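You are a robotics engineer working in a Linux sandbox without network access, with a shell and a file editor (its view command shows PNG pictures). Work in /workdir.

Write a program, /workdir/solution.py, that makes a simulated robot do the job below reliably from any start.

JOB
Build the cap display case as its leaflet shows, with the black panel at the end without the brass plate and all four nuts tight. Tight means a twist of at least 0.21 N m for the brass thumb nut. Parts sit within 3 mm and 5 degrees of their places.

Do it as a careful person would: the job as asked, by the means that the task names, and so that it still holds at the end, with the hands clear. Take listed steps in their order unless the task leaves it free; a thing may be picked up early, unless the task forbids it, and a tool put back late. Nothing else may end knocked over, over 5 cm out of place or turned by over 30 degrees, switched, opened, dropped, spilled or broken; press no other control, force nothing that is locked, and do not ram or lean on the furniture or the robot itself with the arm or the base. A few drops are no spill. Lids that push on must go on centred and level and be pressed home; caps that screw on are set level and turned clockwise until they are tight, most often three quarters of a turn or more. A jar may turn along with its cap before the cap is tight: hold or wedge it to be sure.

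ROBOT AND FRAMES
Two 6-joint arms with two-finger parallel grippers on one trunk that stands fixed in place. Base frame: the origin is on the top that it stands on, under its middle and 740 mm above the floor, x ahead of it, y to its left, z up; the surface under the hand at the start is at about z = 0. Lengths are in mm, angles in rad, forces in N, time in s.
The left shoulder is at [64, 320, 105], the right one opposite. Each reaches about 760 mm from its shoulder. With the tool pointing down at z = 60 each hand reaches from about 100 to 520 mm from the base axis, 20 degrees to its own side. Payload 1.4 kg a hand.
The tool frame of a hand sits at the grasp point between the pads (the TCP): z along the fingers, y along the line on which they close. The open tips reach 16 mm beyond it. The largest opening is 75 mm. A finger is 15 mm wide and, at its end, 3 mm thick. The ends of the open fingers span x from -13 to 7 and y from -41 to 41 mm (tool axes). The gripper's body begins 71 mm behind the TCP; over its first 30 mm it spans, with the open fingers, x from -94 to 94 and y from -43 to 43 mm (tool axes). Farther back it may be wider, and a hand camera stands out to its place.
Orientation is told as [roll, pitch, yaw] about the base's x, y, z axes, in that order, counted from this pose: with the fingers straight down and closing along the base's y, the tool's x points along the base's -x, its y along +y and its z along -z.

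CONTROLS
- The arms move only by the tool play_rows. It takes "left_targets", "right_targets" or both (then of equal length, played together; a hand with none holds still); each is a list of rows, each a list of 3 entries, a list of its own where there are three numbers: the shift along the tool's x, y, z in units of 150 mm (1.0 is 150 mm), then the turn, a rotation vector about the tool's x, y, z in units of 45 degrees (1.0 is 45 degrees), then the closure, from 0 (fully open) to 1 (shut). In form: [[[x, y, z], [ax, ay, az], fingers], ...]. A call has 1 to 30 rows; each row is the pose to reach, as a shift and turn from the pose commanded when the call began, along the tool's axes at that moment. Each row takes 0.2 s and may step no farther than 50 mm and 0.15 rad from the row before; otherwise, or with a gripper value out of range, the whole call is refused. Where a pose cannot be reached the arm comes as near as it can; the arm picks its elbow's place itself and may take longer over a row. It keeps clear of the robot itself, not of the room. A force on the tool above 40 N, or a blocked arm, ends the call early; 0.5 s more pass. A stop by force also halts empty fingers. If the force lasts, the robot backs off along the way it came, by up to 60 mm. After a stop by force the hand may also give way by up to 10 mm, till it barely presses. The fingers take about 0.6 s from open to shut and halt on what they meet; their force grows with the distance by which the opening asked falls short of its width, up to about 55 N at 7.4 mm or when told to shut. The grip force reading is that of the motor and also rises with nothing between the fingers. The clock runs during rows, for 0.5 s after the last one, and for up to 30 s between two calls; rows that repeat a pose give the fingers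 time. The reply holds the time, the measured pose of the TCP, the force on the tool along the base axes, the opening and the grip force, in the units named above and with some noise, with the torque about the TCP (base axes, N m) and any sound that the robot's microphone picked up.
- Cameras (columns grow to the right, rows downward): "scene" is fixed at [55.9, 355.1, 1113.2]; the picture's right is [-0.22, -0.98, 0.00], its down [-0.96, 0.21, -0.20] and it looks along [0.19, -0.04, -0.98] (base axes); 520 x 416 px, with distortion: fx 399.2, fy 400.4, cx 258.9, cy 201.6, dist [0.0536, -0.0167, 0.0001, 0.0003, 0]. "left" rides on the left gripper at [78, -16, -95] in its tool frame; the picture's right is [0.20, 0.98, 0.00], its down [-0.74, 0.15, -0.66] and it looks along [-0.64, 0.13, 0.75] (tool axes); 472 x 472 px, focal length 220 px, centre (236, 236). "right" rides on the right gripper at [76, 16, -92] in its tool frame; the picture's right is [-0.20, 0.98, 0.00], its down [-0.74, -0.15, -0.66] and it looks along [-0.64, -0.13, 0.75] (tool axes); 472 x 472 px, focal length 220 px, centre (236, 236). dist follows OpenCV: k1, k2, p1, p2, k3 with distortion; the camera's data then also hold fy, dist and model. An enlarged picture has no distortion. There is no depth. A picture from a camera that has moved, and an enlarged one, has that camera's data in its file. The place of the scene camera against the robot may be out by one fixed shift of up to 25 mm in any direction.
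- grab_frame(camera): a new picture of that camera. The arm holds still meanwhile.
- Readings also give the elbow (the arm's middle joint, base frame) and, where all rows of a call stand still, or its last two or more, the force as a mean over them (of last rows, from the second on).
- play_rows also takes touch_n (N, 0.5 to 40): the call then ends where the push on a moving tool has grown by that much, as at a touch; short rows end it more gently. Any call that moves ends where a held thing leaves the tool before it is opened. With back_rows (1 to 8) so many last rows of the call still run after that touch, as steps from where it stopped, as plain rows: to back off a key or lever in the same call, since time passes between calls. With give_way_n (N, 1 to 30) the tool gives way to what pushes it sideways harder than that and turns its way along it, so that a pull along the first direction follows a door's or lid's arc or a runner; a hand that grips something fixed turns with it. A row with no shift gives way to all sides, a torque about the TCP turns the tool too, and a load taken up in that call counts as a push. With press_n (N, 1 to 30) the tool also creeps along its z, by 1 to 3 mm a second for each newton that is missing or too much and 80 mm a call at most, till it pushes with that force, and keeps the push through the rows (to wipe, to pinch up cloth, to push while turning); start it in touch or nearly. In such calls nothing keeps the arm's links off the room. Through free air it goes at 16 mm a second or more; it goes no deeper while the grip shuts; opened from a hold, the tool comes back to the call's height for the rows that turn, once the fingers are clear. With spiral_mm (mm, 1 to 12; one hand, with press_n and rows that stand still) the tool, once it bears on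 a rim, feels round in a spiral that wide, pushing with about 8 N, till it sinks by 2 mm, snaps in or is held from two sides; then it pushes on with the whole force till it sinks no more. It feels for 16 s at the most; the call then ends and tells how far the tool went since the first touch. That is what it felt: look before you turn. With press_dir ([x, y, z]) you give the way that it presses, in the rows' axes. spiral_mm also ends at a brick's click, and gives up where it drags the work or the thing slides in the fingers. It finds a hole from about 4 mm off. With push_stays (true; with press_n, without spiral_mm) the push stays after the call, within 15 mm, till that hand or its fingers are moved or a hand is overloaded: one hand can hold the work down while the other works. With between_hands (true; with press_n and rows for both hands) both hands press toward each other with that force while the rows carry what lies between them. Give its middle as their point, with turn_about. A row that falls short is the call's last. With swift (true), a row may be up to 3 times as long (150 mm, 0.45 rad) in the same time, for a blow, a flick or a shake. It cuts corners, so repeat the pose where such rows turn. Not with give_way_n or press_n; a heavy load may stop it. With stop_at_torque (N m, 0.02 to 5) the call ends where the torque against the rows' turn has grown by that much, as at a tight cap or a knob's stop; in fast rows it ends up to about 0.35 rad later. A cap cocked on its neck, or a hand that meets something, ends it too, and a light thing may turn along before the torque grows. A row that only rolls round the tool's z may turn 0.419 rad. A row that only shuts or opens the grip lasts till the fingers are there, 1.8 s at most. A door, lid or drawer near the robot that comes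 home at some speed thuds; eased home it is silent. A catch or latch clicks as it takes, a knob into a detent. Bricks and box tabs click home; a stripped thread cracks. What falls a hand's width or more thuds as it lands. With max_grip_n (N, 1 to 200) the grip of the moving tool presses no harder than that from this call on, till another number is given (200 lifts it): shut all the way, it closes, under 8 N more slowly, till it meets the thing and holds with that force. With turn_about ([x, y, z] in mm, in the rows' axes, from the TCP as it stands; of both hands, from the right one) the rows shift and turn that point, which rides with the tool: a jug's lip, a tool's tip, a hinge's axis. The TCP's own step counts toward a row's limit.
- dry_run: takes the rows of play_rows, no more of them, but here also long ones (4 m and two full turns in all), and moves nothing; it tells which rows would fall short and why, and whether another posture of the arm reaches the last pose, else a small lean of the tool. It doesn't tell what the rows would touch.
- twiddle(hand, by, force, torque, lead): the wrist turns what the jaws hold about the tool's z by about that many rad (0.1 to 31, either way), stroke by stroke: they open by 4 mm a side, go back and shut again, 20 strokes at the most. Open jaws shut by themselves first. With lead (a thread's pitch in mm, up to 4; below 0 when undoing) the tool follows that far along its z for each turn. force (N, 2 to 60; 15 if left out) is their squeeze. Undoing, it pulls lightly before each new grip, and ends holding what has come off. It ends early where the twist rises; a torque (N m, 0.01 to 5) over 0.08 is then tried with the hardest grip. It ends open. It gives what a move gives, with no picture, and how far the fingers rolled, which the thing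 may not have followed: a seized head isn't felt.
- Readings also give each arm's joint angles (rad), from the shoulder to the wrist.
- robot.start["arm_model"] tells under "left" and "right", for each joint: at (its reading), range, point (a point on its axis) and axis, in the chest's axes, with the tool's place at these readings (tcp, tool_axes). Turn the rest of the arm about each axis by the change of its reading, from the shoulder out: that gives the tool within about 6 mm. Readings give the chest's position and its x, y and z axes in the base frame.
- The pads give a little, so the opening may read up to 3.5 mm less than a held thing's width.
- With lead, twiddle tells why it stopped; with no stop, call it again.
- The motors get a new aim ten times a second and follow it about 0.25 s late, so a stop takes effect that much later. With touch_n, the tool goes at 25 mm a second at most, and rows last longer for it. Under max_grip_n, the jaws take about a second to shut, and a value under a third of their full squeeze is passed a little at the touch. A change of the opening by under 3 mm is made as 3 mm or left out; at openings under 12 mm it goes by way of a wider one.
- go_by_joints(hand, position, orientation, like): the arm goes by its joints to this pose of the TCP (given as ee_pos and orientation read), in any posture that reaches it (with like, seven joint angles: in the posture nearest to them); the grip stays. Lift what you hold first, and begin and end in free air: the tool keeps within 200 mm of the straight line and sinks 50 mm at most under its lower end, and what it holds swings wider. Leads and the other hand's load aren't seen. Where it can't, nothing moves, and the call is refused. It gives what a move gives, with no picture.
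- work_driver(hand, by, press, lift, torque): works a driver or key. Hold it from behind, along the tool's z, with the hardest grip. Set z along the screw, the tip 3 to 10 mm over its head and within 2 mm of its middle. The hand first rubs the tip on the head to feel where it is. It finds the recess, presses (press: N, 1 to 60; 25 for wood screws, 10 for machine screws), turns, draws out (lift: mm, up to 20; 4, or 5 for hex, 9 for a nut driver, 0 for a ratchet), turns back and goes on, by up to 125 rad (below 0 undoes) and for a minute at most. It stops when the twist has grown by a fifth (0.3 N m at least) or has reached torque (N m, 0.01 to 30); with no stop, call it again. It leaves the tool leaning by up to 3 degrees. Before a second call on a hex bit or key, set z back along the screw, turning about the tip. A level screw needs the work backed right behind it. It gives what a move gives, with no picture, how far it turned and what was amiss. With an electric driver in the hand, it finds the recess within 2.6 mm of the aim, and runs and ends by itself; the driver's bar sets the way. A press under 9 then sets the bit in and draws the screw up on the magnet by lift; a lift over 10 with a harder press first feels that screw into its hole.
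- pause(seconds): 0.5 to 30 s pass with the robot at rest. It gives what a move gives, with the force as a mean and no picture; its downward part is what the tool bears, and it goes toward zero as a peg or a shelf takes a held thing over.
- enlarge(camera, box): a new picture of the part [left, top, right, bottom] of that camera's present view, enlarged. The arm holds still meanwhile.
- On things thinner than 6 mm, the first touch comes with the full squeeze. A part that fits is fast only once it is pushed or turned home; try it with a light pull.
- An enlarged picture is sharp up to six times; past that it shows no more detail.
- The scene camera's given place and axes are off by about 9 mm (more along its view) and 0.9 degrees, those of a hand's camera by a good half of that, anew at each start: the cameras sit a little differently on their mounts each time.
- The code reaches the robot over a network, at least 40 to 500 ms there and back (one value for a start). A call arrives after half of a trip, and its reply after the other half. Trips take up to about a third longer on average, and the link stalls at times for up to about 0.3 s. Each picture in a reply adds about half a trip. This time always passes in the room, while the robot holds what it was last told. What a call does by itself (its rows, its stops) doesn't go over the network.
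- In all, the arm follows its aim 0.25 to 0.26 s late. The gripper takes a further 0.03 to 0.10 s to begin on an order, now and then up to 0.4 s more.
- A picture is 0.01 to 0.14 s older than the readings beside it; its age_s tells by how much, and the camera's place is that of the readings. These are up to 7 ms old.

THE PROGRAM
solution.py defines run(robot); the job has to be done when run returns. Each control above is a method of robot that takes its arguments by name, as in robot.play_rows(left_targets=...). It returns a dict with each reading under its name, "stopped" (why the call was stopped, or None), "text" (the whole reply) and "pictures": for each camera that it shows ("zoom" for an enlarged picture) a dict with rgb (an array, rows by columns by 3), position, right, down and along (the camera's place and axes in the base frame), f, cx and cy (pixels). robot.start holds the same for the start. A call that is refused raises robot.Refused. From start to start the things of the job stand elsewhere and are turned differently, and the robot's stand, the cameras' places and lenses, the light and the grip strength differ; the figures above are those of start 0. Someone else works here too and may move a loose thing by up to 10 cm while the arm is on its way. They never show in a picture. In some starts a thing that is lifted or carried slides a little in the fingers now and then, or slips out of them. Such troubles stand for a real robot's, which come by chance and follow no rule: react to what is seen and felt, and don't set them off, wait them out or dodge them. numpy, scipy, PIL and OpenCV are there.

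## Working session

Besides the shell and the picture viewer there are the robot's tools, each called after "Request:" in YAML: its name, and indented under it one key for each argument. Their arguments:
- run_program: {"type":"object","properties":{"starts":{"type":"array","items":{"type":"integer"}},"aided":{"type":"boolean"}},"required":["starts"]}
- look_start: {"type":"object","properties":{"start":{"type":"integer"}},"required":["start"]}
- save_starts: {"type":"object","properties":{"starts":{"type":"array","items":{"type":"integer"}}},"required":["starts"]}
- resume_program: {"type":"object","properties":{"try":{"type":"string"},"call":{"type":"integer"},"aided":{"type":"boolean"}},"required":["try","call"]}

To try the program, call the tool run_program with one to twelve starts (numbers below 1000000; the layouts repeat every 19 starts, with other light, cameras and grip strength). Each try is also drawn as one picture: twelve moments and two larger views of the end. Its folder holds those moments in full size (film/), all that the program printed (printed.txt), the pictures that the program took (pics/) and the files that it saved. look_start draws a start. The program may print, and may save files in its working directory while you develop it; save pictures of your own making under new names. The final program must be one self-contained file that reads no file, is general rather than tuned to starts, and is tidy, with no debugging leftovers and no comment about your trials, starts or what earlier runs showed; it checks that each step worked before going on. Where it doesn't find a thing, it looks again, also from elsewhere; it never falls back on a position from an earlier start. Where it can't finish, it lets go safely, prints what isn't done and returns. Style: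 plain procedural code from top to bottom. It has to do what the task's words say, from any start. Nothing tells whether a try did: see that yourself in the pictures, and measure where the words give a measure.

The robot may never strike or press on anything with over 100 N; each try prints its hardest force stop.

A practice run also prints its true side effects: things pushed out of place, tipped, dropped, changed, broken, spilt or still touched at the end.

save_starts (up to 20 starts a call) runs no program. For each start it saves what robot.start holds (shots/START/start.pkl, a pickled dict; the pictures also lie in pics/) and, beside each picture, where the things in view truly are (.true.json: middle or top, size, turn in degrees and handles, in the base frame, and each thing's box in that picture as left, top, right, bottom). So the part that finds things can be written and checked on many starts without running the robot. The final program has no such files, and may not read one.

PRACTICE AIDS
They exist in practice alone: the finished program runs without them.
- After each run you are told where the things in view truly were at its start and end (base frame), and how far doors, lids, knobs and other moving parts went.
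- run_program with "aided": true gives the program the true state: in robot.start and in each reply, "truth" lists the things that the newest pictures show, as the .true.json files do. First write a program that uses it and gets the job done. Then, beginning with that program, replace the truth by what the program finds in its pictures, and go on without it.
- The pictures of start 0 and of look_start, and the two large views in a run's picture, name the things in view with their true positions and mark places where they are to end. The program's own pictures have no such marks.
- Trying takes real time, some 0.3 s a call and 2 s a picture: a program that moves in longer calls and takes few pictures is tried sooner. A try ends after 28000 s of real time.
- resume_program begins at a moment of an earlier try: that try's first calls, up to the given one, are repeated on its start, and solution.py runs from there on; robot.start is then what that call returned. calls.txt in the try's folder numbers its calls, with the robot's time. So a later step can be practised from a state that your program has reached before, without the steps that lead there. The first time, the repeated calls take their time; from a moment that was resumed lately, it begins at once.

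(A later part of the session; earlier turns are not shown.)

Request:
run_program:
  starts: [0,1,2,3,4,5,6,7,8,9,10,11]
  aided: true

```text
start 0: the program ran to its end; ended at 2560 s after 1461 calls; force stops 0; side effects: none; picture: runs/046_start0/film.png
truly, at the start (base frame, mm): case plinth middle [320.0, 211.0, 79.0], turned -90.0 degrees; slotted post middle [209.0, 619.0, 76.0], turned -90.0 degrees; slotted post middle [273.0, 619.0, 76.0], turned -90.0 degrees; slotted post middle [209.0, 555.0, 76.0], turned -90.0 degrees; slotted post middle [273.0, 555.0, 76.0], turned -90.0 degrees; short panel middle [290.0, 363.0, 67.0], turned -5.0 degrees; back panel middle [291.0, 400.0, 67.0], turned -6.0 degrees; long panel middle [297.0, 438.0, 67.0], turned -5.0 degrees; long panel middle [301.0, 476.0, 67.0], turned -5.0 degrees; cap block middle [422.0, 610.0, 41.0], turned -149.0 degrees; case lid middle [343.0, -39.0, 14.0], turned -89.0 degrees; brass thumb nut middle [228.0, -262.0, 7.0], turned 114.0 degrees; brass thumb nut middle [343.0, -258.0, 7.0], turned 48.0 degrees; brass thumb nut middle [566.0, -202.0, 7.0], turned -19.0 degrees; brass thumb nut middle [438.0, -247.0, 7.0], turned -150.0 degrees; button tin middle [388.0, -425.0, 13.0], turned -90.0 degrees
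truly, at the end (base frame, mm): case plinth middle [315.0, 96.0, 79.0], turned -75.0 degrees; slotted post middle [481.0, 38.0, 80.0], turned -165.0 degrees; slotted post middle [199.0, -35.0, 80.0], turned -168.0 degrees; slotted post middle [150.0, 154.0, 80.0], turned -166.0 degrees; slotted post middle [433.0, 227.0, 80.0], turned -75.0 degrees; short panel middle [211.0, 317.0, 21.0], turned 84.0 degrees; back panel middle [291.0, 408.0, 67.0], turned -6.0 degrees; long panel middle [297.0, 438.0, 67.0], turned -6.0 degrees; long panel middle [301.0, 476.0, 67.0], turned -6.0 degrees; cap block middle [350.0, 104.0, 65.0], turned 75.0 degrees; case lid middle [359.0, -165.0, 14.0], turned -83.0 degrees; brass thumb nut middle [305.0, -220.0, 10.0], turned 122.0 degrees; brass thumb nut middle [295.0, -123.0, 10.0], turned 55.0 degrees; brass thumb nut middle [412.0, -110.0, 10.0], turned -10.0 degrees; brass thumb nut middle [425.0, -206.0, 10.0], turned -144.0 degrees; thimble middle [235.0, -425.0, 11.0], turned -90.0 degrees
Not done: the short panel, the black panel, long panel 1, long panel 2, the lid, finding the closed case, nut 1, nut 2, nut 3, nut 4; the fallen short panel lies where it can't be stood up.
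calls 1461 real 2639

start 1: the program ran to its end; ended at 3736 s after 1747 calls; force stops 0; side effects: none; picture: runs/046_start1/film.png
truly, at the start (base frame, mm): case plinth middle [328.0, 215.0, 79.0], turned -89.0 degrees; slotted post middle [221.0, 636.0, 76.0], turned -111.0 degrees; slotted post middle [281.0, 613.0, 76.0], turned -111.0 degrees; slotted post middle [198.0, 576.0, 76.0], turned -111.0 degrees; slotted post middle [258.0, 553.0, 76.0], turned -111.0 degrees; short panel middle [339.0, 369.0, 68.0], turned -5.0 degrees; back panel middle [341.0, 406.0, 68.0], turned -5.0 degrees; long panel middle [344.0, 444.0, 68.0], turned -5.0 degrees; long panel middle [348.0, 481.0, 67.0], turned -5.0 degrees; cap block middle [436.0, 589.0, 41.0], turned -87.0 degrees; case lid middle [340.0, -69.0, 14.0], turned -87.0 degrees; brass thumb nut middle [125.0, -197.0, 7.0], turned -10.0 degrees; brass thumb nut middle [178.0, -245.0, 7.0], turned 161.0 degrees; brass thumb nut middle [446.0, -306.0, 7.0], turned 87.0 degrees; brass thumb nut middle [497.0, -305.0, 7.0], turned 12.0 degrees; button tin middle [388.0, -425.0, 13.0], turned -90.0 degrees
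truly, at the end (base frame, mm): case plinth middle [303.0, 100.0, 79.0], turned -75.0 degrees; slotted post middle [420.0, 233.0, 80.0], turned -165.0 degrees; slotted post middle [188.0, -32.0, 80.0], turned 104.0 degrees; slotted post middle [469.0, 43.0, 80.0], turned 104.0 degrees; slotted post middle [137.0, 157.0, 80.0], turned -165.0 degrees; short panel middle [371.0, 244.0, 79.0], turned -67.0 degrees; back panel middle [341.0, 406.0, 68.0], turned -5.0 degrees; long panel middle [344.0, 444.0, 67.0], turned -5.0 degrees; long panel middle [348.0, 481.0, 67.0], turned -5.0 degrees; cap block middle [337.0, 109.0, 65.0], turned 170.0 degrees; case lid middle [352.0, -161.0, 14.0], turned -82.0 degrees; brass thumb nut middle [287.0, -121.0, 10.0], turned -2.0 degrees; brass thumb nut middle [301.0, -217.0, 10.0], turned 169.0 degrees; brass thumb nut middle [418.0, -198.0, 10.0], turned 93.0 degrees; brass thumb nut middle [403.0, -104.0, 10.0], turned 31.0 degrees; thimble middle [235.0, -425.0, 11.0], turned -90.0 degrees
Not done: the short panel, the black panel, long panel 1, long panel 2, the lid, finding the closed case, nut 1, nut 2, nut 3, nut 4; the fallen short panel lies where it can't be stood up.
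calls 1747 real 4032

start 2: the program ran to its end; ended at 1605 s after 947 calls; force stops 0; side effects: none; picture: runs/046_start2/film.png
truly, at the start (base frame, mm): case plinth middle [336.0, 219.0, 79.0], turned -92.0 degrees; slotted post middle [102.0, 525.0, 76.0], turned -61.0 degrees; slotted post middle [158.0, 555.0, 76.0], turned -61.0 degrees; slotted post middle [133.0, 469.0, 76.0], turned -61.0 degrees; slotted post middle [189.0, 499.0, 76.0], turned -61.0 degrees; short panel middle [424.0, 385.0, 67.0], turned -2.0 degrees; back panel middle [423.0, 417.0, 68.0], turned -2.0 degrees; long panel middle [425.0, 455.0, 68.0], turned -2.0 degrees; long panel middle [426.0, 493.0, 68.0], turned -2.0 degrees; cap block middle [491.0, 610.0, 41.0], turned -180.0 degrees; case lid middle [280.0, -79.0, 14.0], turned 84.0 degrees; brass thumb nut middle [201.0, -282.0, 7.0], turned 46.0 degrees; brass thumb nut middle [321.0, -269.0, 7.0], turned 44.0 degrees; brass thumb nut middle [384.0, -329.0, 7.0], turned -127.0 degrees; brass thumb nut middle [491.0, -252.0, 7.0], turned 0.0 degrees; post holder middle [145.0, 512.0, 14.0], turned -61.0 degrees
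truly, at the end (base frame, mm): case plinth middle [336.0, 219.0, 79.0], turned -92.0 degrees; slotted post middle [102.0, 525.0, 76.0], turned -61.0 degrees; slotted post middle [158.0, 555.0, 76.0], turned -61.0 degrees; slotted post middle [133.0, 469.0, 76.0], turned -61.0 degrees; slotted post middle [189.0, 499.0, 76.0], turned -61.0 degrees; short panel middle [424.0, 385.0, 67.0], turned -2.0 degrees; back panel middle [423.0, 417.0, 68.0], turned -2.0 degrees; long panel middle [425.0, 455.0, 68.0], turned -2.0 degrees; long panel middle [426.0, 493.0, 68.0], turned -2.0 degrees; cap block middle [491.0, 610.0, 41.0], turned -180.0 degrees; case lid middle [280.0, -79.0, 14.0], turned 84.0 degrees; brass thumb nut middle [136.0, -324.0, 7.0], turned 46.0 degrees; brass thumb nut middle [214.0, -118.0, 10.0], turned 39.0 degrees; brass thumb nut middle [224.0, -22.0, 10.0], turned -179.0 degrees; brass thumb nut middle [335.0, -130.0, 10.0], turned 74.0 degrees; thimble middle [235.0, -425.0, 11.0], turned -90.0 degrees
Not done: gathering the nuts, sliding the lid aside, setting the plinth ready, the cap block, post 1, post 2, post 3, post 4, the short panel, the black panel, long panel 1, long panel 2, the lid, finding the closed case, nut 1, nut 2, nut 3, nut 4; a pose is out of reach.
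calls 947 real 1159

start 3: the program ran to its end; ended at 3321 s after 1904 calls; force stops 0; side effects: none; picture: runs/046_start3/film.png
truly, at the start (base frame, mm): case plinth middle [332.0, 221.0, 79.0], turned -88.0 degrees; slotted post middle [143.0, 631.0, 76.0], turned -104.0 degrees; slotted post middle [205.0, 615.0, 76.0], turned -104.0 degrees; slotted post middle [128.0, 569.0, 76.0], turned -104.0 degrees; slotted post middle [190.0, 553.0, 76.0], turned -104.0 degrees; short panel middle [350.0, 376.0, 68.0], turned 3.0 degrees; back panel middle [348.0, 414.0, 68.0], turned 3.0 degrees; long panel middle [346.0, 452.0, 68.0], turned 3.0 degrees; long panel middle [344.0, 490.0, 68.0], turned 3.0 degrees; cap block middle [369.0, 616.0, 41.0], turned -65.0 degrees; case lid middle [336.0, -40.0, 14.0], turned -89.0 degrees; brass thumb nut middle [266.0, -344.0, 7.0], turned -29.0 degrees; brass thumb nut middle [247.0, -203.0, 7.0], turned 135.0 degrees; brass thumb nut middle [315.0, -238.0, 7.0], turned 91.0 degrees; brass thumb nut middle [564.0, -258.0, 7.0], turned -128.0 degrees; post holder middle [166.0, 592.0, 14.0], turned -104.0 degrees
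truly, at the end (base frame, mm): case plinth middle [303.0, 96.0, 79.0], turned -75.0 degrees; slotted post middle [421.0, 228.0, 80.0], turned -165.0 degrees; slotted post middle [187.0, -35.0, 80.0], turned 105.0 degrees; slotted post middle [469.0, 38.0, 80.0], turned 105.0 degrees; slotted post middle [138.0, 154.0, 80.0], turned 103.0 degrees; short panel middle [162.0, 60.0, 84.0], turned -76.0 degrees; back panel middle [259.0, 259.0, 17.0], turned -61.0 degrees; long panel middle [346.0, 452.0, 68.0], turned 3.0 degrees; long panel middle [344.0, 490.0, 68.0], turned 3.0 degrees; cap block middle [338.0, 105.0, 65.0], turned -176.0 degrees; case lid middle [358.0, -169.0, 14.0], turned -84.0 degrees; brass thumb nut middle [305.0, -221.0, 10.0], turned -21.0 degrees; brass thumb nut middle [292.0, -125.0, 10.0], turned 142.0 degrees; brass thumb nut middle [423.0, -208.0, 10.0], turned 97.0 degrees; brass thumb nut middle [409.0, -112.0, 10.0], turned -121.0 degrees; thimble middle [235.0, -425.0, 11.0], turned -90.0 degrees
Not done: the black panel, long panel 1, long panel 2, the lid, finding the closed case, nut 1, nut 2, nut 3, nut 4; the fallen black panel lies where it can't be stood up.
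calls 1904 real 3565

start 4: the program ran to its end; ended at 4285 s after 2298 calls; force stops 0; side effects: case front was dropped, not set down; case back was dropped, not set down; case left was dropped, not set down; picture: runs/046_start4/film.png
truly, at the start (base frame, mm): case plinth middle [313.0, 264.0, 79.0], turned -92.0 degrees; slotted post middle [176.0, 698.0, 76.0], turned -88.0 degrees; slotted post middle [240.0, 701.0, 76.0], turned -88.0 degrees; slotted post middle [178.0, 634.0, 76.0], turned -88.0 degrees; slotted post middle [242.0, 637.0, 76.0], turned -88.0 degrees; short panel middle [404.0, 432.0, 68.0], turned -3.0 degrees; back panel middle [407.0, 470.0, 68.0], turned -3.0 degrees; long panel middle [409.0, 508.0, 68.0], turned -3.0 degrees; long panel middle [411.0, 545.0, 68.0], turned -3.0 degrees; cap block middle [584.0, 654.0, 41.0], turned 173.0 degrees; case lid middle [316.0, -4.0, 14.0], turned -95.0 degrees; brass thumb nut middle [261.0, -182.0, 7.0], turned 7.0 degrees; brass thumb nut middle [413.0, -275.0, 7.0], turned 17.0 degrees; brass thumb nut middle [354.0, -166.0, 7.0], turned -147.0 degrees; brass thumb nut middle [506.0, -193.0, 7.0], turned 23.0 degrees; button tin middle [388.0, -375.0, 13.0], turned -90.0 degrees
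truly, at the end (base frame, mm): case plinth middle [298.0, 92.0, 79.0], turned -78.0 degrees; slotted post middle [420.0, 219.0, 80.0], turned -167.0 degrees; slotted post middle [176.0, -36.0, 80.0], turned -168.0 degrees; slotted post middle [462.0, 28.0, 80.0], turned 101.0 degrees; slotted post middle [134.0, 156.0, 80.0], turned -169.0 degrees; short panel middle [154.0, 60.0, 84.0], turned -78.0 degrees; back panel middle [441.0, 124.0, 84.0], turned -77.0 degrees; long panel middle [180.0, 356.0, 2.0], turned -64.0 degrees; long panel middle [411.0, 545.0, 68.0], turned -3.0 degrees; cap block middle [332.0, 99.0, 65.0], turned -176.0 degrees; case lid middle [338.0, -165.0, 14.0], turned -81.0 degrees; brass thumb nut middle [284.0, -222.0, 10.0], turned 19.0 degrees; brass thumb nut middle [270.0, -128.0, 10.0], turned 41.0 degrees; brass thumb nut middle [403.0, -200.0, 10.0], turned -123.0 degrees; brass thumb nut middle [387.0, -107.0, 10.0], turned 30.0 degrees; cotton reel middle [235.0, -450.0, 21.0], turned 90.0 degrees
Not done: long panel 1, long panel 2, the lid, finding the closed case, nut 1, nut 2, nut 3, nut 4; the fallen long panel lies where it can't be stood up.
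calls 2298 real 4291

start 5: the program ran to its end; ended at 3522 s after 1770 calls; force stops 0; side effects: none; picture: runs/046_start5/film.png
truly, at the start (base frame, mm): case plinth middle [306.0, 211.0, 79.0], turned -93.0 degrees; slotted post middle [208.0, 630.0, 76.0], turned -102.0 degrees; slotted post middle [270.0, 617.0, 76.0], turned -102.0 degrees; slotted post middle [195.0, 567.0, 76.0], turned -102.0 degrees; slotted post middle [257.0, 554.0, 76.0], turned -102.0 degrees; short panel middle [347.0, 379.0, 67.0], turned 3.0 degrees; back panel middle [345.0, 411.0, 67.0], turned 3.0 degrees; long panel middle [343.0, 448.0, 67.0], turned 3.0 degrees; long panel middle [341.0, 486.0, 67.0], turned 3.0 degrees; cap block middle [596.0, 588.0, 41.0], turned -102.0 degrees; case lid middle [352.0, -44.0, 14.0], turned -90.0 degrees; brass thumb nut middle [319.0, -300.0, 7.0], turned 172.0 degrees; brass thumb nut middle [302.0, -245.0, 7.0], turned 147.0 degrees; brass thumb nut middle [451.0, -296.0, 7.0], turned -11.0 degrees; brass thumb nut middle [502.0, -217.0, 7.0], turned 62.0 degrees; button tin middle [388.0, -425.0, 13.0], turned -90.0 degrees
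truly, at the end (base frame, mm): case plinth middle [307.0, 100.0, 79.0], turned -75.0 degrees; slotted post middle [192.0, -32.0, 80.0], turned 104.0 degrees; slotted post middle [141.0, 157.0, 80.0], turned -167.0 degrees; slotted post middle [424.0, 232.0, 80.0], turned -165.0 degrees; slotted post middle [474.0, 43.0, 80.0], turned -165.0 degrees; short panel middle [166.0, 63.0, 84.0], turned -75.0 degrees; back panel middle [233.0, 248.0, 18.0], turned -97.0 degrees; long panel middle [343.0, 454.0, 67.0], turned 3.0 degrees; long panel middle [341.0, 486.0, 67.0], turned 3.0 degrees; cap block middle [342.0, 108.0, 65.0], turned -85.0 degrees; case lid middle [356.0, -163.0, 14.0], turned -85.0 degrees; brass thumb nut middle [299.0, -215.0, 10.0], turned 173.0 degrees; brass thumb nut middle [411.0, -108.0, 10.0], turned 167.0 degrees; brass thumb nut middle [290.0, -117.0, 10.0], turned -8.0 degrees; brass thumb nut middle [421.0, -204.0, 10.0], turned 73.0 degrees; thimble middle [235.0, -425.0, 11.0], turned -90.0 degrees
Not done: the black panel, long panel 1, long panel 2, the lid, finding the closed case, nut 1, nut 2, nut 3, nut 4; the fallen black panel lies where it can't be stood up.
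calls 1770 real 3533

start 6: the program ran to its end; ended at 3247 s after 1784 calls; force stops 0; side effects: none; picture: runs/046_start6/film.png
truly, at the start (base frame, mm): case plinth middle [344.0, 209.0, 79.0], turned -90.0 degrees; slotted post middle [222.0, 646.0, 76.0], turned -118.0 degrees; slotted post middle [279.0, 616.0, 76.0], turned -118.0 degrees; slotted post middle [192.0, 589.0, 76.0], turned -118.0 degrees; slotted post middle [249.0, 560.0, 76.0], turned -118.0 degrees; short panel middle [299.0, 372.0, 68.0], turned -10.0 degrees; back panel middle [305.0, 409.0, 68.0], turned -10.0 degrees; long panel middle [312.0, 447.0, 68.0], turned -10.0 degrees; long panel middle [319.0, 484.0, 68.0], turned -10.0 degrees; cap block middle [582.0, 513.0, 41.0], turned 123.0 degrees; case lid middle [333.0, -84.0, 14.0], turned -100.0 degrees; brass thumb nut middle [262.0, -259.0, 7.0], turned -144.0 degrees; brass thumb nut middle [359.0, -260.0, 7.0], turned -90.0 degrees; brass thumb nut middle [370.0, -329.0, 7.0], turned 161.0 degrees; brass thumb nut middle [437.0, -272.0, 7.0], turned 115.0 degrees; button tin middle [388.0, -425.0, 13.0], turned -90.0 degrees
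truly, at the end (base frame, mm): case plinth middle [310.0, 100.0, 79.0], turned -75.0 degrees; slotted post middle [144.0, 157.0, 80.0], turned 105.0 degrees; slotted post middle [196.0, -32.0, 80.0], turned 105.0 degrees; slotted post middle [477.0, 43.0, 80.0], turned 105.0 degrees; slotted post middle [426.0, 232.0, 80.0], turned -165.0 degrees; short panel middle [228.0, 307.0, 2.0], turned 151.0 degrees; back panel middle [306.0, 414.0, 68.0], turned -10.0 degrees; long panel middle [312.0, 447.0, 68.0], turned -10.0 degrees; long panel middle [319.0, 484.0, 68.0], turned -10.0 degrees; cap block middle [345.0, 109.0, 65.0], turned -15.0 degrees; case lid middle [361.0, -161.0, 14.0], turned -81.0 degrees; brass thumb nut middle [306.0, -218.0, 10.0], turned -137.0 degrees; brass thumb nut middle [293.0, -123.0, 10.0], turned -79.0 degrees; brass thumb nut middle [425.0, -199.0, 10.0], turned 167.0 degrees; brass thumb nut middle [411.0, -105.0, 10.0], turned 180.0 degrees; thimble middle [235.0, -425.0, 11.0], turned -90.0 degrees
Not done: the short panel, the black panel, long panel 1, long panel 2, the lid, finding the closed case, nut 1, nut 2, nut 3, nut 4; the fallen short panel is out of reach.
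calls 1784 real 3648

start 7: the program ran to its end; ended at 2873 s after 1581 calls; force stops 0; side effects: none; picture: runs/046_start7/film.png
truly, at the start (base frame, mm): case plinth middle [333.0, 198.0, 79.0], turned -91.0 degrees; slotted post middle [217.0, 629.0, 76.0], turned -71.0 degrees; slotted post middle [277.0, 650.0, 76.0], turned -71.0 degrees; slotted post middle [237.0, 569.0, 76.0], turned -71.0 degrees; slotted post middle [298.0, 590.0, 76.0], turned -71.0 degrees; short panel middle [285.0, 362.0, 68.0], turned 9.0 degrees; back panel middle [279.0, 399.0, 68.0], turned 9.0 degrees; long panel middle [274.0, 437.0, 68.0], turned 9.0 degrees; long panel middle [268.0, 474.0, 68.0], turned 9.0 degrees; cap block middle [551.0, 614.0, 41.0], turned 73.0 degrees; case lid middle [355.0, -55.0, 14.0], turned -90.0 degrees; brass thumb nut middle [127.0, -173.0, 7.0], turned -16.0 degrees; brass thumb nut middle [243.0, -233.0, 7.0], turned 14.0 degrees; brass thumb nut middle [341.0, -272.0, 7.0], turned 23.0 degrees; brass thumb nut middle [501.0, -227.0, 7.0], turned 118.0 degrees; button tin middle [388.0, -425.0, 13.0], turned -90.0 degrees
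truly, at the end (base frame, mm): case plinth middle [297.0, 87.0, 79.0], turned -76.0 degrees; slotted post middle [133.0, 147.0, 80.0], turned -164.0 degrees; slotted post middle [416.0, 216.0, 80.0], turned -77.0 degrees; slotted post middle [463.0, 27.0, 80.0], turned -167.0 degrees; slotted post middle [180.0, -43.0, 80.0], turned -169.0 degrees; short panel middle [279.0, 270.0, 2.0], turned 10.0 degrees; back panel middle [279.0, 399.0, 68.0], turned 9.0 degrees; long panel middle [274.0, 437.0, 68.0], turned 9.0 degrees; long panel middle [268.0, 474.0, 68.0], turned 9.0 degrees; cap block middle [332.0, 94.0, 65.0], turned 86.0 degrees; case lid middle [345.0, -171.0, 14.0], turned -82.0 degrees; brass thumb nut middle [411.0, -210.0, 10.0], turned -9.0 degrees; brass thumb nut middle [291.0, -226.0, 10.0], turned 25.0 degrees; brass thumb nut middle [278.0, -131.0, 10.0], turned 32.0 degrees; brass thumb nut middle [396.0, -115.0, 10.0], turned 128.0 degrees; thimble middle [235.0, -425.0, 11.0], turned -90.0 degrees
Not done: the short panel, the black panel, long panel 1, long panel 2, the lid, finding the closed case, nut 1, nut 2, nut 3, nut 4; the fallen short panel is out of reach.
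calls 1581 real 3357

start 8: the program ran to its end; ended at 3500 s after 1910 calls; force stops 0; side effects: none; picture: runs/046_start8/film.png
truly, at the start (base frame, mm): case plinth middle [348.0, 262.0, 79.0], turned -89.0 degrees; slotted post middle [149.0, 686.0, 76.0], turned -90.0 degrees; slotted post middle [213.0, 686.0, 76.0], turned -90.0 degrees; slotted post middle [149.0, 622.0, 76.0], turned -90.0 degrees; slotted post middle [213.0, 622.0, 76.0], turned -90.0 degrees; short panel middle [267.0, 423.0, 68.0], turned -1.0 degrees; back panel middle [268.0, 461.0, 68.0], turned -1.0 degrees; long panel middle [269.0, 499.0, 68.0], turned -1.0 degrees; long panel middle [270.0, 537.0, 68.0], turned -1.0 degrees; cap block middle [381.0, 663.0, 41.0], turned -32.0 degrees; case lid middle [321.0, -7.0, 14.0], turned -88.0 degrees; brass thumb nut middle [247.0, -200.0, 7.0], turned -2.0 degrees; brass thumb nut middle [445.0, -204.0, 7.0], turned -166.0 degrees; brass thumb nut middle [354.0, -211.0, 7.0], turned 78.0 degrees; brass thumb nut middle [462.0, -277.0, 7.0], turned 8.0 degrees; button tin middle [388.0, -375.0, 13.0], turned -90.0 degrees
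truly, at the end (base frame, mm): case plinth middle [328.0, 99.0, 79.0], turned -75.0 degrees; slotted post middle [213.0, -34.0, 80.0], turned 103.0 degrees; slotted post middle [162.0, 155.0, 80.0], turned -164.0 degrees; slotted post middle [443.0, 231.0, 80.0], turned -165.0 degrees; slotted post middle [495.0, 43.0, 80.0], turned -164.0 degrees; short panel middle [225.0, 307.0, 2.0], turned 147.0 degrees; back panel middle [268.0, 461.0, 67.0], turned -1.0 degrees; long panel middle [269.0, 499.0, 68.0], turned -1.0 degrees; long panel middle [270.0, 537.0, 68.0], turned -1.0 degrees; cap block middle [362.0, 109.0, 65.0], turned -155.0 degrees; case lid middle [379.0, -163.0, 14.0], turned -84.0 degrees; brass thumb nut middle [312.0, -120.0, 10.0], turned 2.0 degrees; brass thumb nut middle [444.0, -205.0, 10.0], turned -152.0 degrees; brass thumb nut middle [324.0, -218.0, 10.0], turned 83.0 degrees; brass thumb nut middle [433.0, -108.0, 10.0], turned 18.0 degrees; cotton reel middle [295.0, -450.0, 21.0], turned 90.0 degrees
Not done: the short panel, the black panel, long panel 1, long panel 2, the lid, finding the closed case, nut 1, nut 2, nut 3, nut 4; the fallen short panel lies where it can't be stood up.
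calls 1910 real 3775

start 9: the program ran to its end; ended at 3145 s after 1599 calls; force stops 0; side effects: none; picture: runs/046_start9/film.png
truly, at the start (base frame, mm): case plinth middle [332.0, 215.0, 79.0], turned -89.0 degrees; slotted post middle [302.0, 639.0, 76.0], turned -102.0 degrees; slotted post middle [364.0, 626.0, 76.0], turned -102.0 degrees; slotted post middle [289.0, 576.0, 76.0], turned -102.0 degrees; slotted post middle [351.0, 563.0, 76.0], turned -102.0 degrees; short panel middle [315.0, 374.0, 68.0], turned 0.0 degrees; back panel middle [315.0, 412.0, 68.0], turned 0.0 degrees; long panel middle [315.0, 450.0, 68.0], turned 0.0 degrees; long panel middle [315.0, 488.0, 68.0], turned 0.0 degrees; cap block middle [526.0, 604.0, 41.0], turned 16.0 degrees; case lid middle [341.0, -66.0, 14.0], turned -90.0 degrees; brass thumb nut middle [244.0, -225.0, 7.0], turned 1.0 degrees; brass thumb nut middle [383.0, -239.0, 7.0], turned 63.0 degrees; brass thumb nut middle [320.0, -326.0, 7.0], turned -29.0 degrees; brass thumb nut middle [519.0, -227.0, 7.0], turned 102.0 degrees; post holder middle [327.0, 601.0, 14.0], turned -102.0 degrees
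truly, at the end (base frame, mm): case plinth middle [328.0, 99.0, 79.0], turned -77.0 degrees; slotted post middle [164.0, 160.0, 80.0], turned -169.0 degrees; slotted post middle [209.0, -30.0, 80.0], turned -167.0 degrees; slotted post middle [493.0, 38.0, 80.0], turned -166.0 degrees; slotted post middle [447.0, 229.0, 80.0], turned -77.0 degrees; short panel middle [216.0, 321.0, 19.0], turned 23.0 degrees; back panel middle [315.0, 418.0, 67.0], turned 0.0 degrees; long panel middle [315.0, 450.0, 68.0], turned 0.0 degrees; long panel middle [315.0, 488.0, 67.0], turned 0.0 degrees; cap block middle [362.0, 108.0, 65.0], turned -152.0 degrees; case lid middle [379.0, -168.0, 14.0], turned -84.0 degrees; brass thumb nut middle [446.0, -209.0, 10.0], turned 11.0 degrees; brass thumb nut middle [325.0, -222.0, 10.0], turned 76.0 degrees; brass thumb nut middle [435.0, -112.0, 10.0], turned -19.0 degrees; brass thumb nut middle [312.0, -128.0, 10.0], turned 106.0 degrees; thimble middle [235.0, -425.0, 11.0], turned -90.0 degrees
Not done: the short panel, the black panel, long panel 1, long panel 2, the lid, finding the closed case, nut 1, nut 2, nut 3, nut 4; the fallen short panel is out of reach.
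calls 1599 real 3375

start 10: the program ran to its end; ended at 6060 s after 3255 calls; force stops 0; side effects: none; picture: runs/046_start10/film.png
truly, at the start (base frame, mm): case plinth middle [340.0, 208.0, 79.0], turned -89.0 degrees; slotted post middle [181.0, 619.0, 76.0], turned -97.0 degrees; slotted post middle [244.0, 611.0, 76.0], turned -97.0 degrees; slotted post middle [173.0, 556.0, 76.0], turned -97.0 degrees; slotted post middle [237.0, 548.0, 76.0], turned -97.0 degrees; short panel middle [356.0, 379.0, 67.0], turned 0.0 degrees; back panel middle [355.0, 411.0, 68.0], turned 0.0 degrees; long panel middle [355.0, 449.0, 68.0], turned 0.0 degrees; long panel middle [355.0, 487.0, 68.0], turned 0.0 degrees; cap block middle [602.0, 535.0, 41.0], turned -148.0 degrees; case lid middle [342.0, -45.0, 14.0], turned -88.0 degrees; brass thumb nut middle [129.0, -101.0, 7.0], turned -132.0 degrees; brass thumb nut middle [251.0, -211.0, 7.0], turned -138.0 degrees; brass thumb nut middle [360.0, -229.0, 7.0], turned 163.0 degrees; brass thumb nut middle [508.0, -211.0, 7.0], turned 86.0 degrees; button tin middle [388.0, -425.0, 13.0], turned -90.0 degrees
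truly, at the end (base frame, mm): case plinth middle [298.0, 88.0, 79.0], turned -77.0 degrees; slotted post middle [178.0, -40.0, 80.0], turned 104.0 degrees; slotted post middle [419.0, 217.0, 80.0], turned -77.0 degrees; slotted post middle [462.0, 26.0, 80.0], turned 104.0 degrees; slotted post middle [133.0, 151.0, 80.0], turned -167.0 degrees; short panel middle [155.0, 57.0, 84.0], turned -77.0 degrees; back panel middle [350.0, 284.0, 73.0], turned -55.0 degrees; long panel middle [355.0, 453.0, 68.0], turned 0.0 degrees; long panel middle [355.0, 486.0, 67.0], turned 0.0 degrees; cap block middle [332.0, 97.0, 65.0], turned 63.0 degrees; case lid middle [336.0, -172.0, 14.0], turned -83.0 degrees; brass thumb nut middle [391.0, -121.0, 10.0], turned -64.0 degrees; brass thumb nut middle [281.0, -227.0, 10.0], turned -130.0 degrees; brass thumb nut middle [270.0, -130.0, 10.0], turned 170.0 degrees; brass thumb nut middle [401.0, -214.0, 10.0], turned 94.0 degrees; cotton reel middle [235.0, -500.0, 21.0], turned 90.0 degrees
Not done: the black panel, long panel 1, long panel 2, the lid, finding the closed case, nut 1, nut 2, nut 3, nut 4; the black panel is not to be seen.
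calls 3255 real 5655

start 11: the program ran to its end; ended at 2658 s after 1520 calls; force stops 0; side effects: none; picture: runs/046_start11/film.png
truly, at the start (base frame, mm): case plinth middle [339.0, 157.0, 79.0], turned -92.0 degrees; slotted post middle [186.0, 575.0, 76.0], turned -91.0 degrees; slotted post middle [250.0, 575.0, 76.0], turned -91.0 degrees; slotted post middle [185.0, 511.0, 76.0], turned -91.0 degrees; slotted post middle [249.0, 511.0, 76.0], turned -91.0 degrees; short panel middle [307.0, 316.0, 67.0], turned 1.0 degrees; back panel middle [306.0, 348.0, 68.0], turned 1.0 degrees; long panel middle [306.0, 386.0, 68.0], turned 1.0 degrees; long panel middle [305.0, 424.0, 68.0], turned 1.0 degrees; cap block middle [402.0, 558.0, 41.0], turned 79.0 degrees; case lid middle [303.0, -107.0, 14.0], turned -93.0 degrees; brass thumb nut middle [248.0, -322.0, 7.0], turned 23.0 degrees; brass thumb nut middle [268.0, -267.0, 7.0], turned 108.0 degrees; brass thumb nut middle [351.0, -283.0, 7.0], turned 93.0 degrees; brass thumb nut middle [513.0, -262.0, 7.0], turned -65.0 degrees; panel holder middle [306.0, 369.0, 14.0], turned -89.0 degrees
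truly, at the end (base frame, mm): case plinth middle [317.0, 94.0, 79.0], turned -77.0 degrees; slotted post middle [481.0, 30.0, 80.0], turned -168.0 degrees; slotted post middle [154.0, 157.0, 80.0], turned -169.0 degrees; slotted post middle [196.0, -34.0, 80.0], turned -169.0 degrees; slotted post middle [439.0, 221.0, 80.0], turned -79.0 degrees; short panel middle [315.0, 280.0, 23.0], turned 6.0 degrees; back panel middle [306.0, 354.0, 67.0], turned 1.0 degrees; long panel middle [306.0, 386.0, 68.0], turned 1.0 degrees; long panel middle [305.0, 424.0, 68.0], turned 1.0 degrees; cap block middle [351.0, 102.0, 65.0], turned -30.0 degrees; case lid middle [368.0, -165.0, 14.0], turned -82.0 degrees; brass thumb nut middle [434.0, -204.0, 10.0], turned -106.0 degrees; thimble middle [235.0, -475.0, 11.0], turned -90.0 degrees; measuring tape middle [305.0, -475.0, 11.0], turned -90.0 degrees; post holder middle [218.0, 543.0, 14.0], turned -91.0 degrees; cotton reel middle [235.0, -550.0, 21.0], turned 90.0 degrees
Not done: the short panel, the black panel, long panel 1, long panel 2, the lid, finding the closed case, nut 1, nut 2, nut 3, nut 4; the fallen short panel is out of reach.
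calls 1520 real 2793
```

```bash
cd /workdir; ls; wc -l src/*.py solution.py tmp/clean7.py; ls runs | tail -15
```

```text
__pycache__
an0.py
an1.py
an2.py
an3.py
final.py
k0000_locate_long.pkl
kin0.py
lab.py
mk.sh
mkfinal.py
mont.py
old
out.txt
pics
runs
shots
solution.py
src
src_old1
src_old2
src_old3
src_old4
src_old5
src_old6
src_old7
start0
tmp
   118 src/dev.py
    30 src/e1.py
    26 src/e2.py
    32 src/e3.py
    36 src/e4.py
    82 src/kin.py
   163 src/p1.py
   260 src/p2.py
   235 src/p3.py
   217 src/p4.py
    61 src/p5.py
   212 src/p6.py
   102 src/p7.py
   435 src/p8.py
   521 src/p9.py
    63 src/s1.py
  2327 solution.py
  2057 tmp/clean7.py
  6977 total
044_start98
044_start99
045_start59
046_start0
046_start1
046_start10
046_start11
046_start2
046_start3
046_start4
046_start5
046_start6
046_start7
046_start8
046_start9
```

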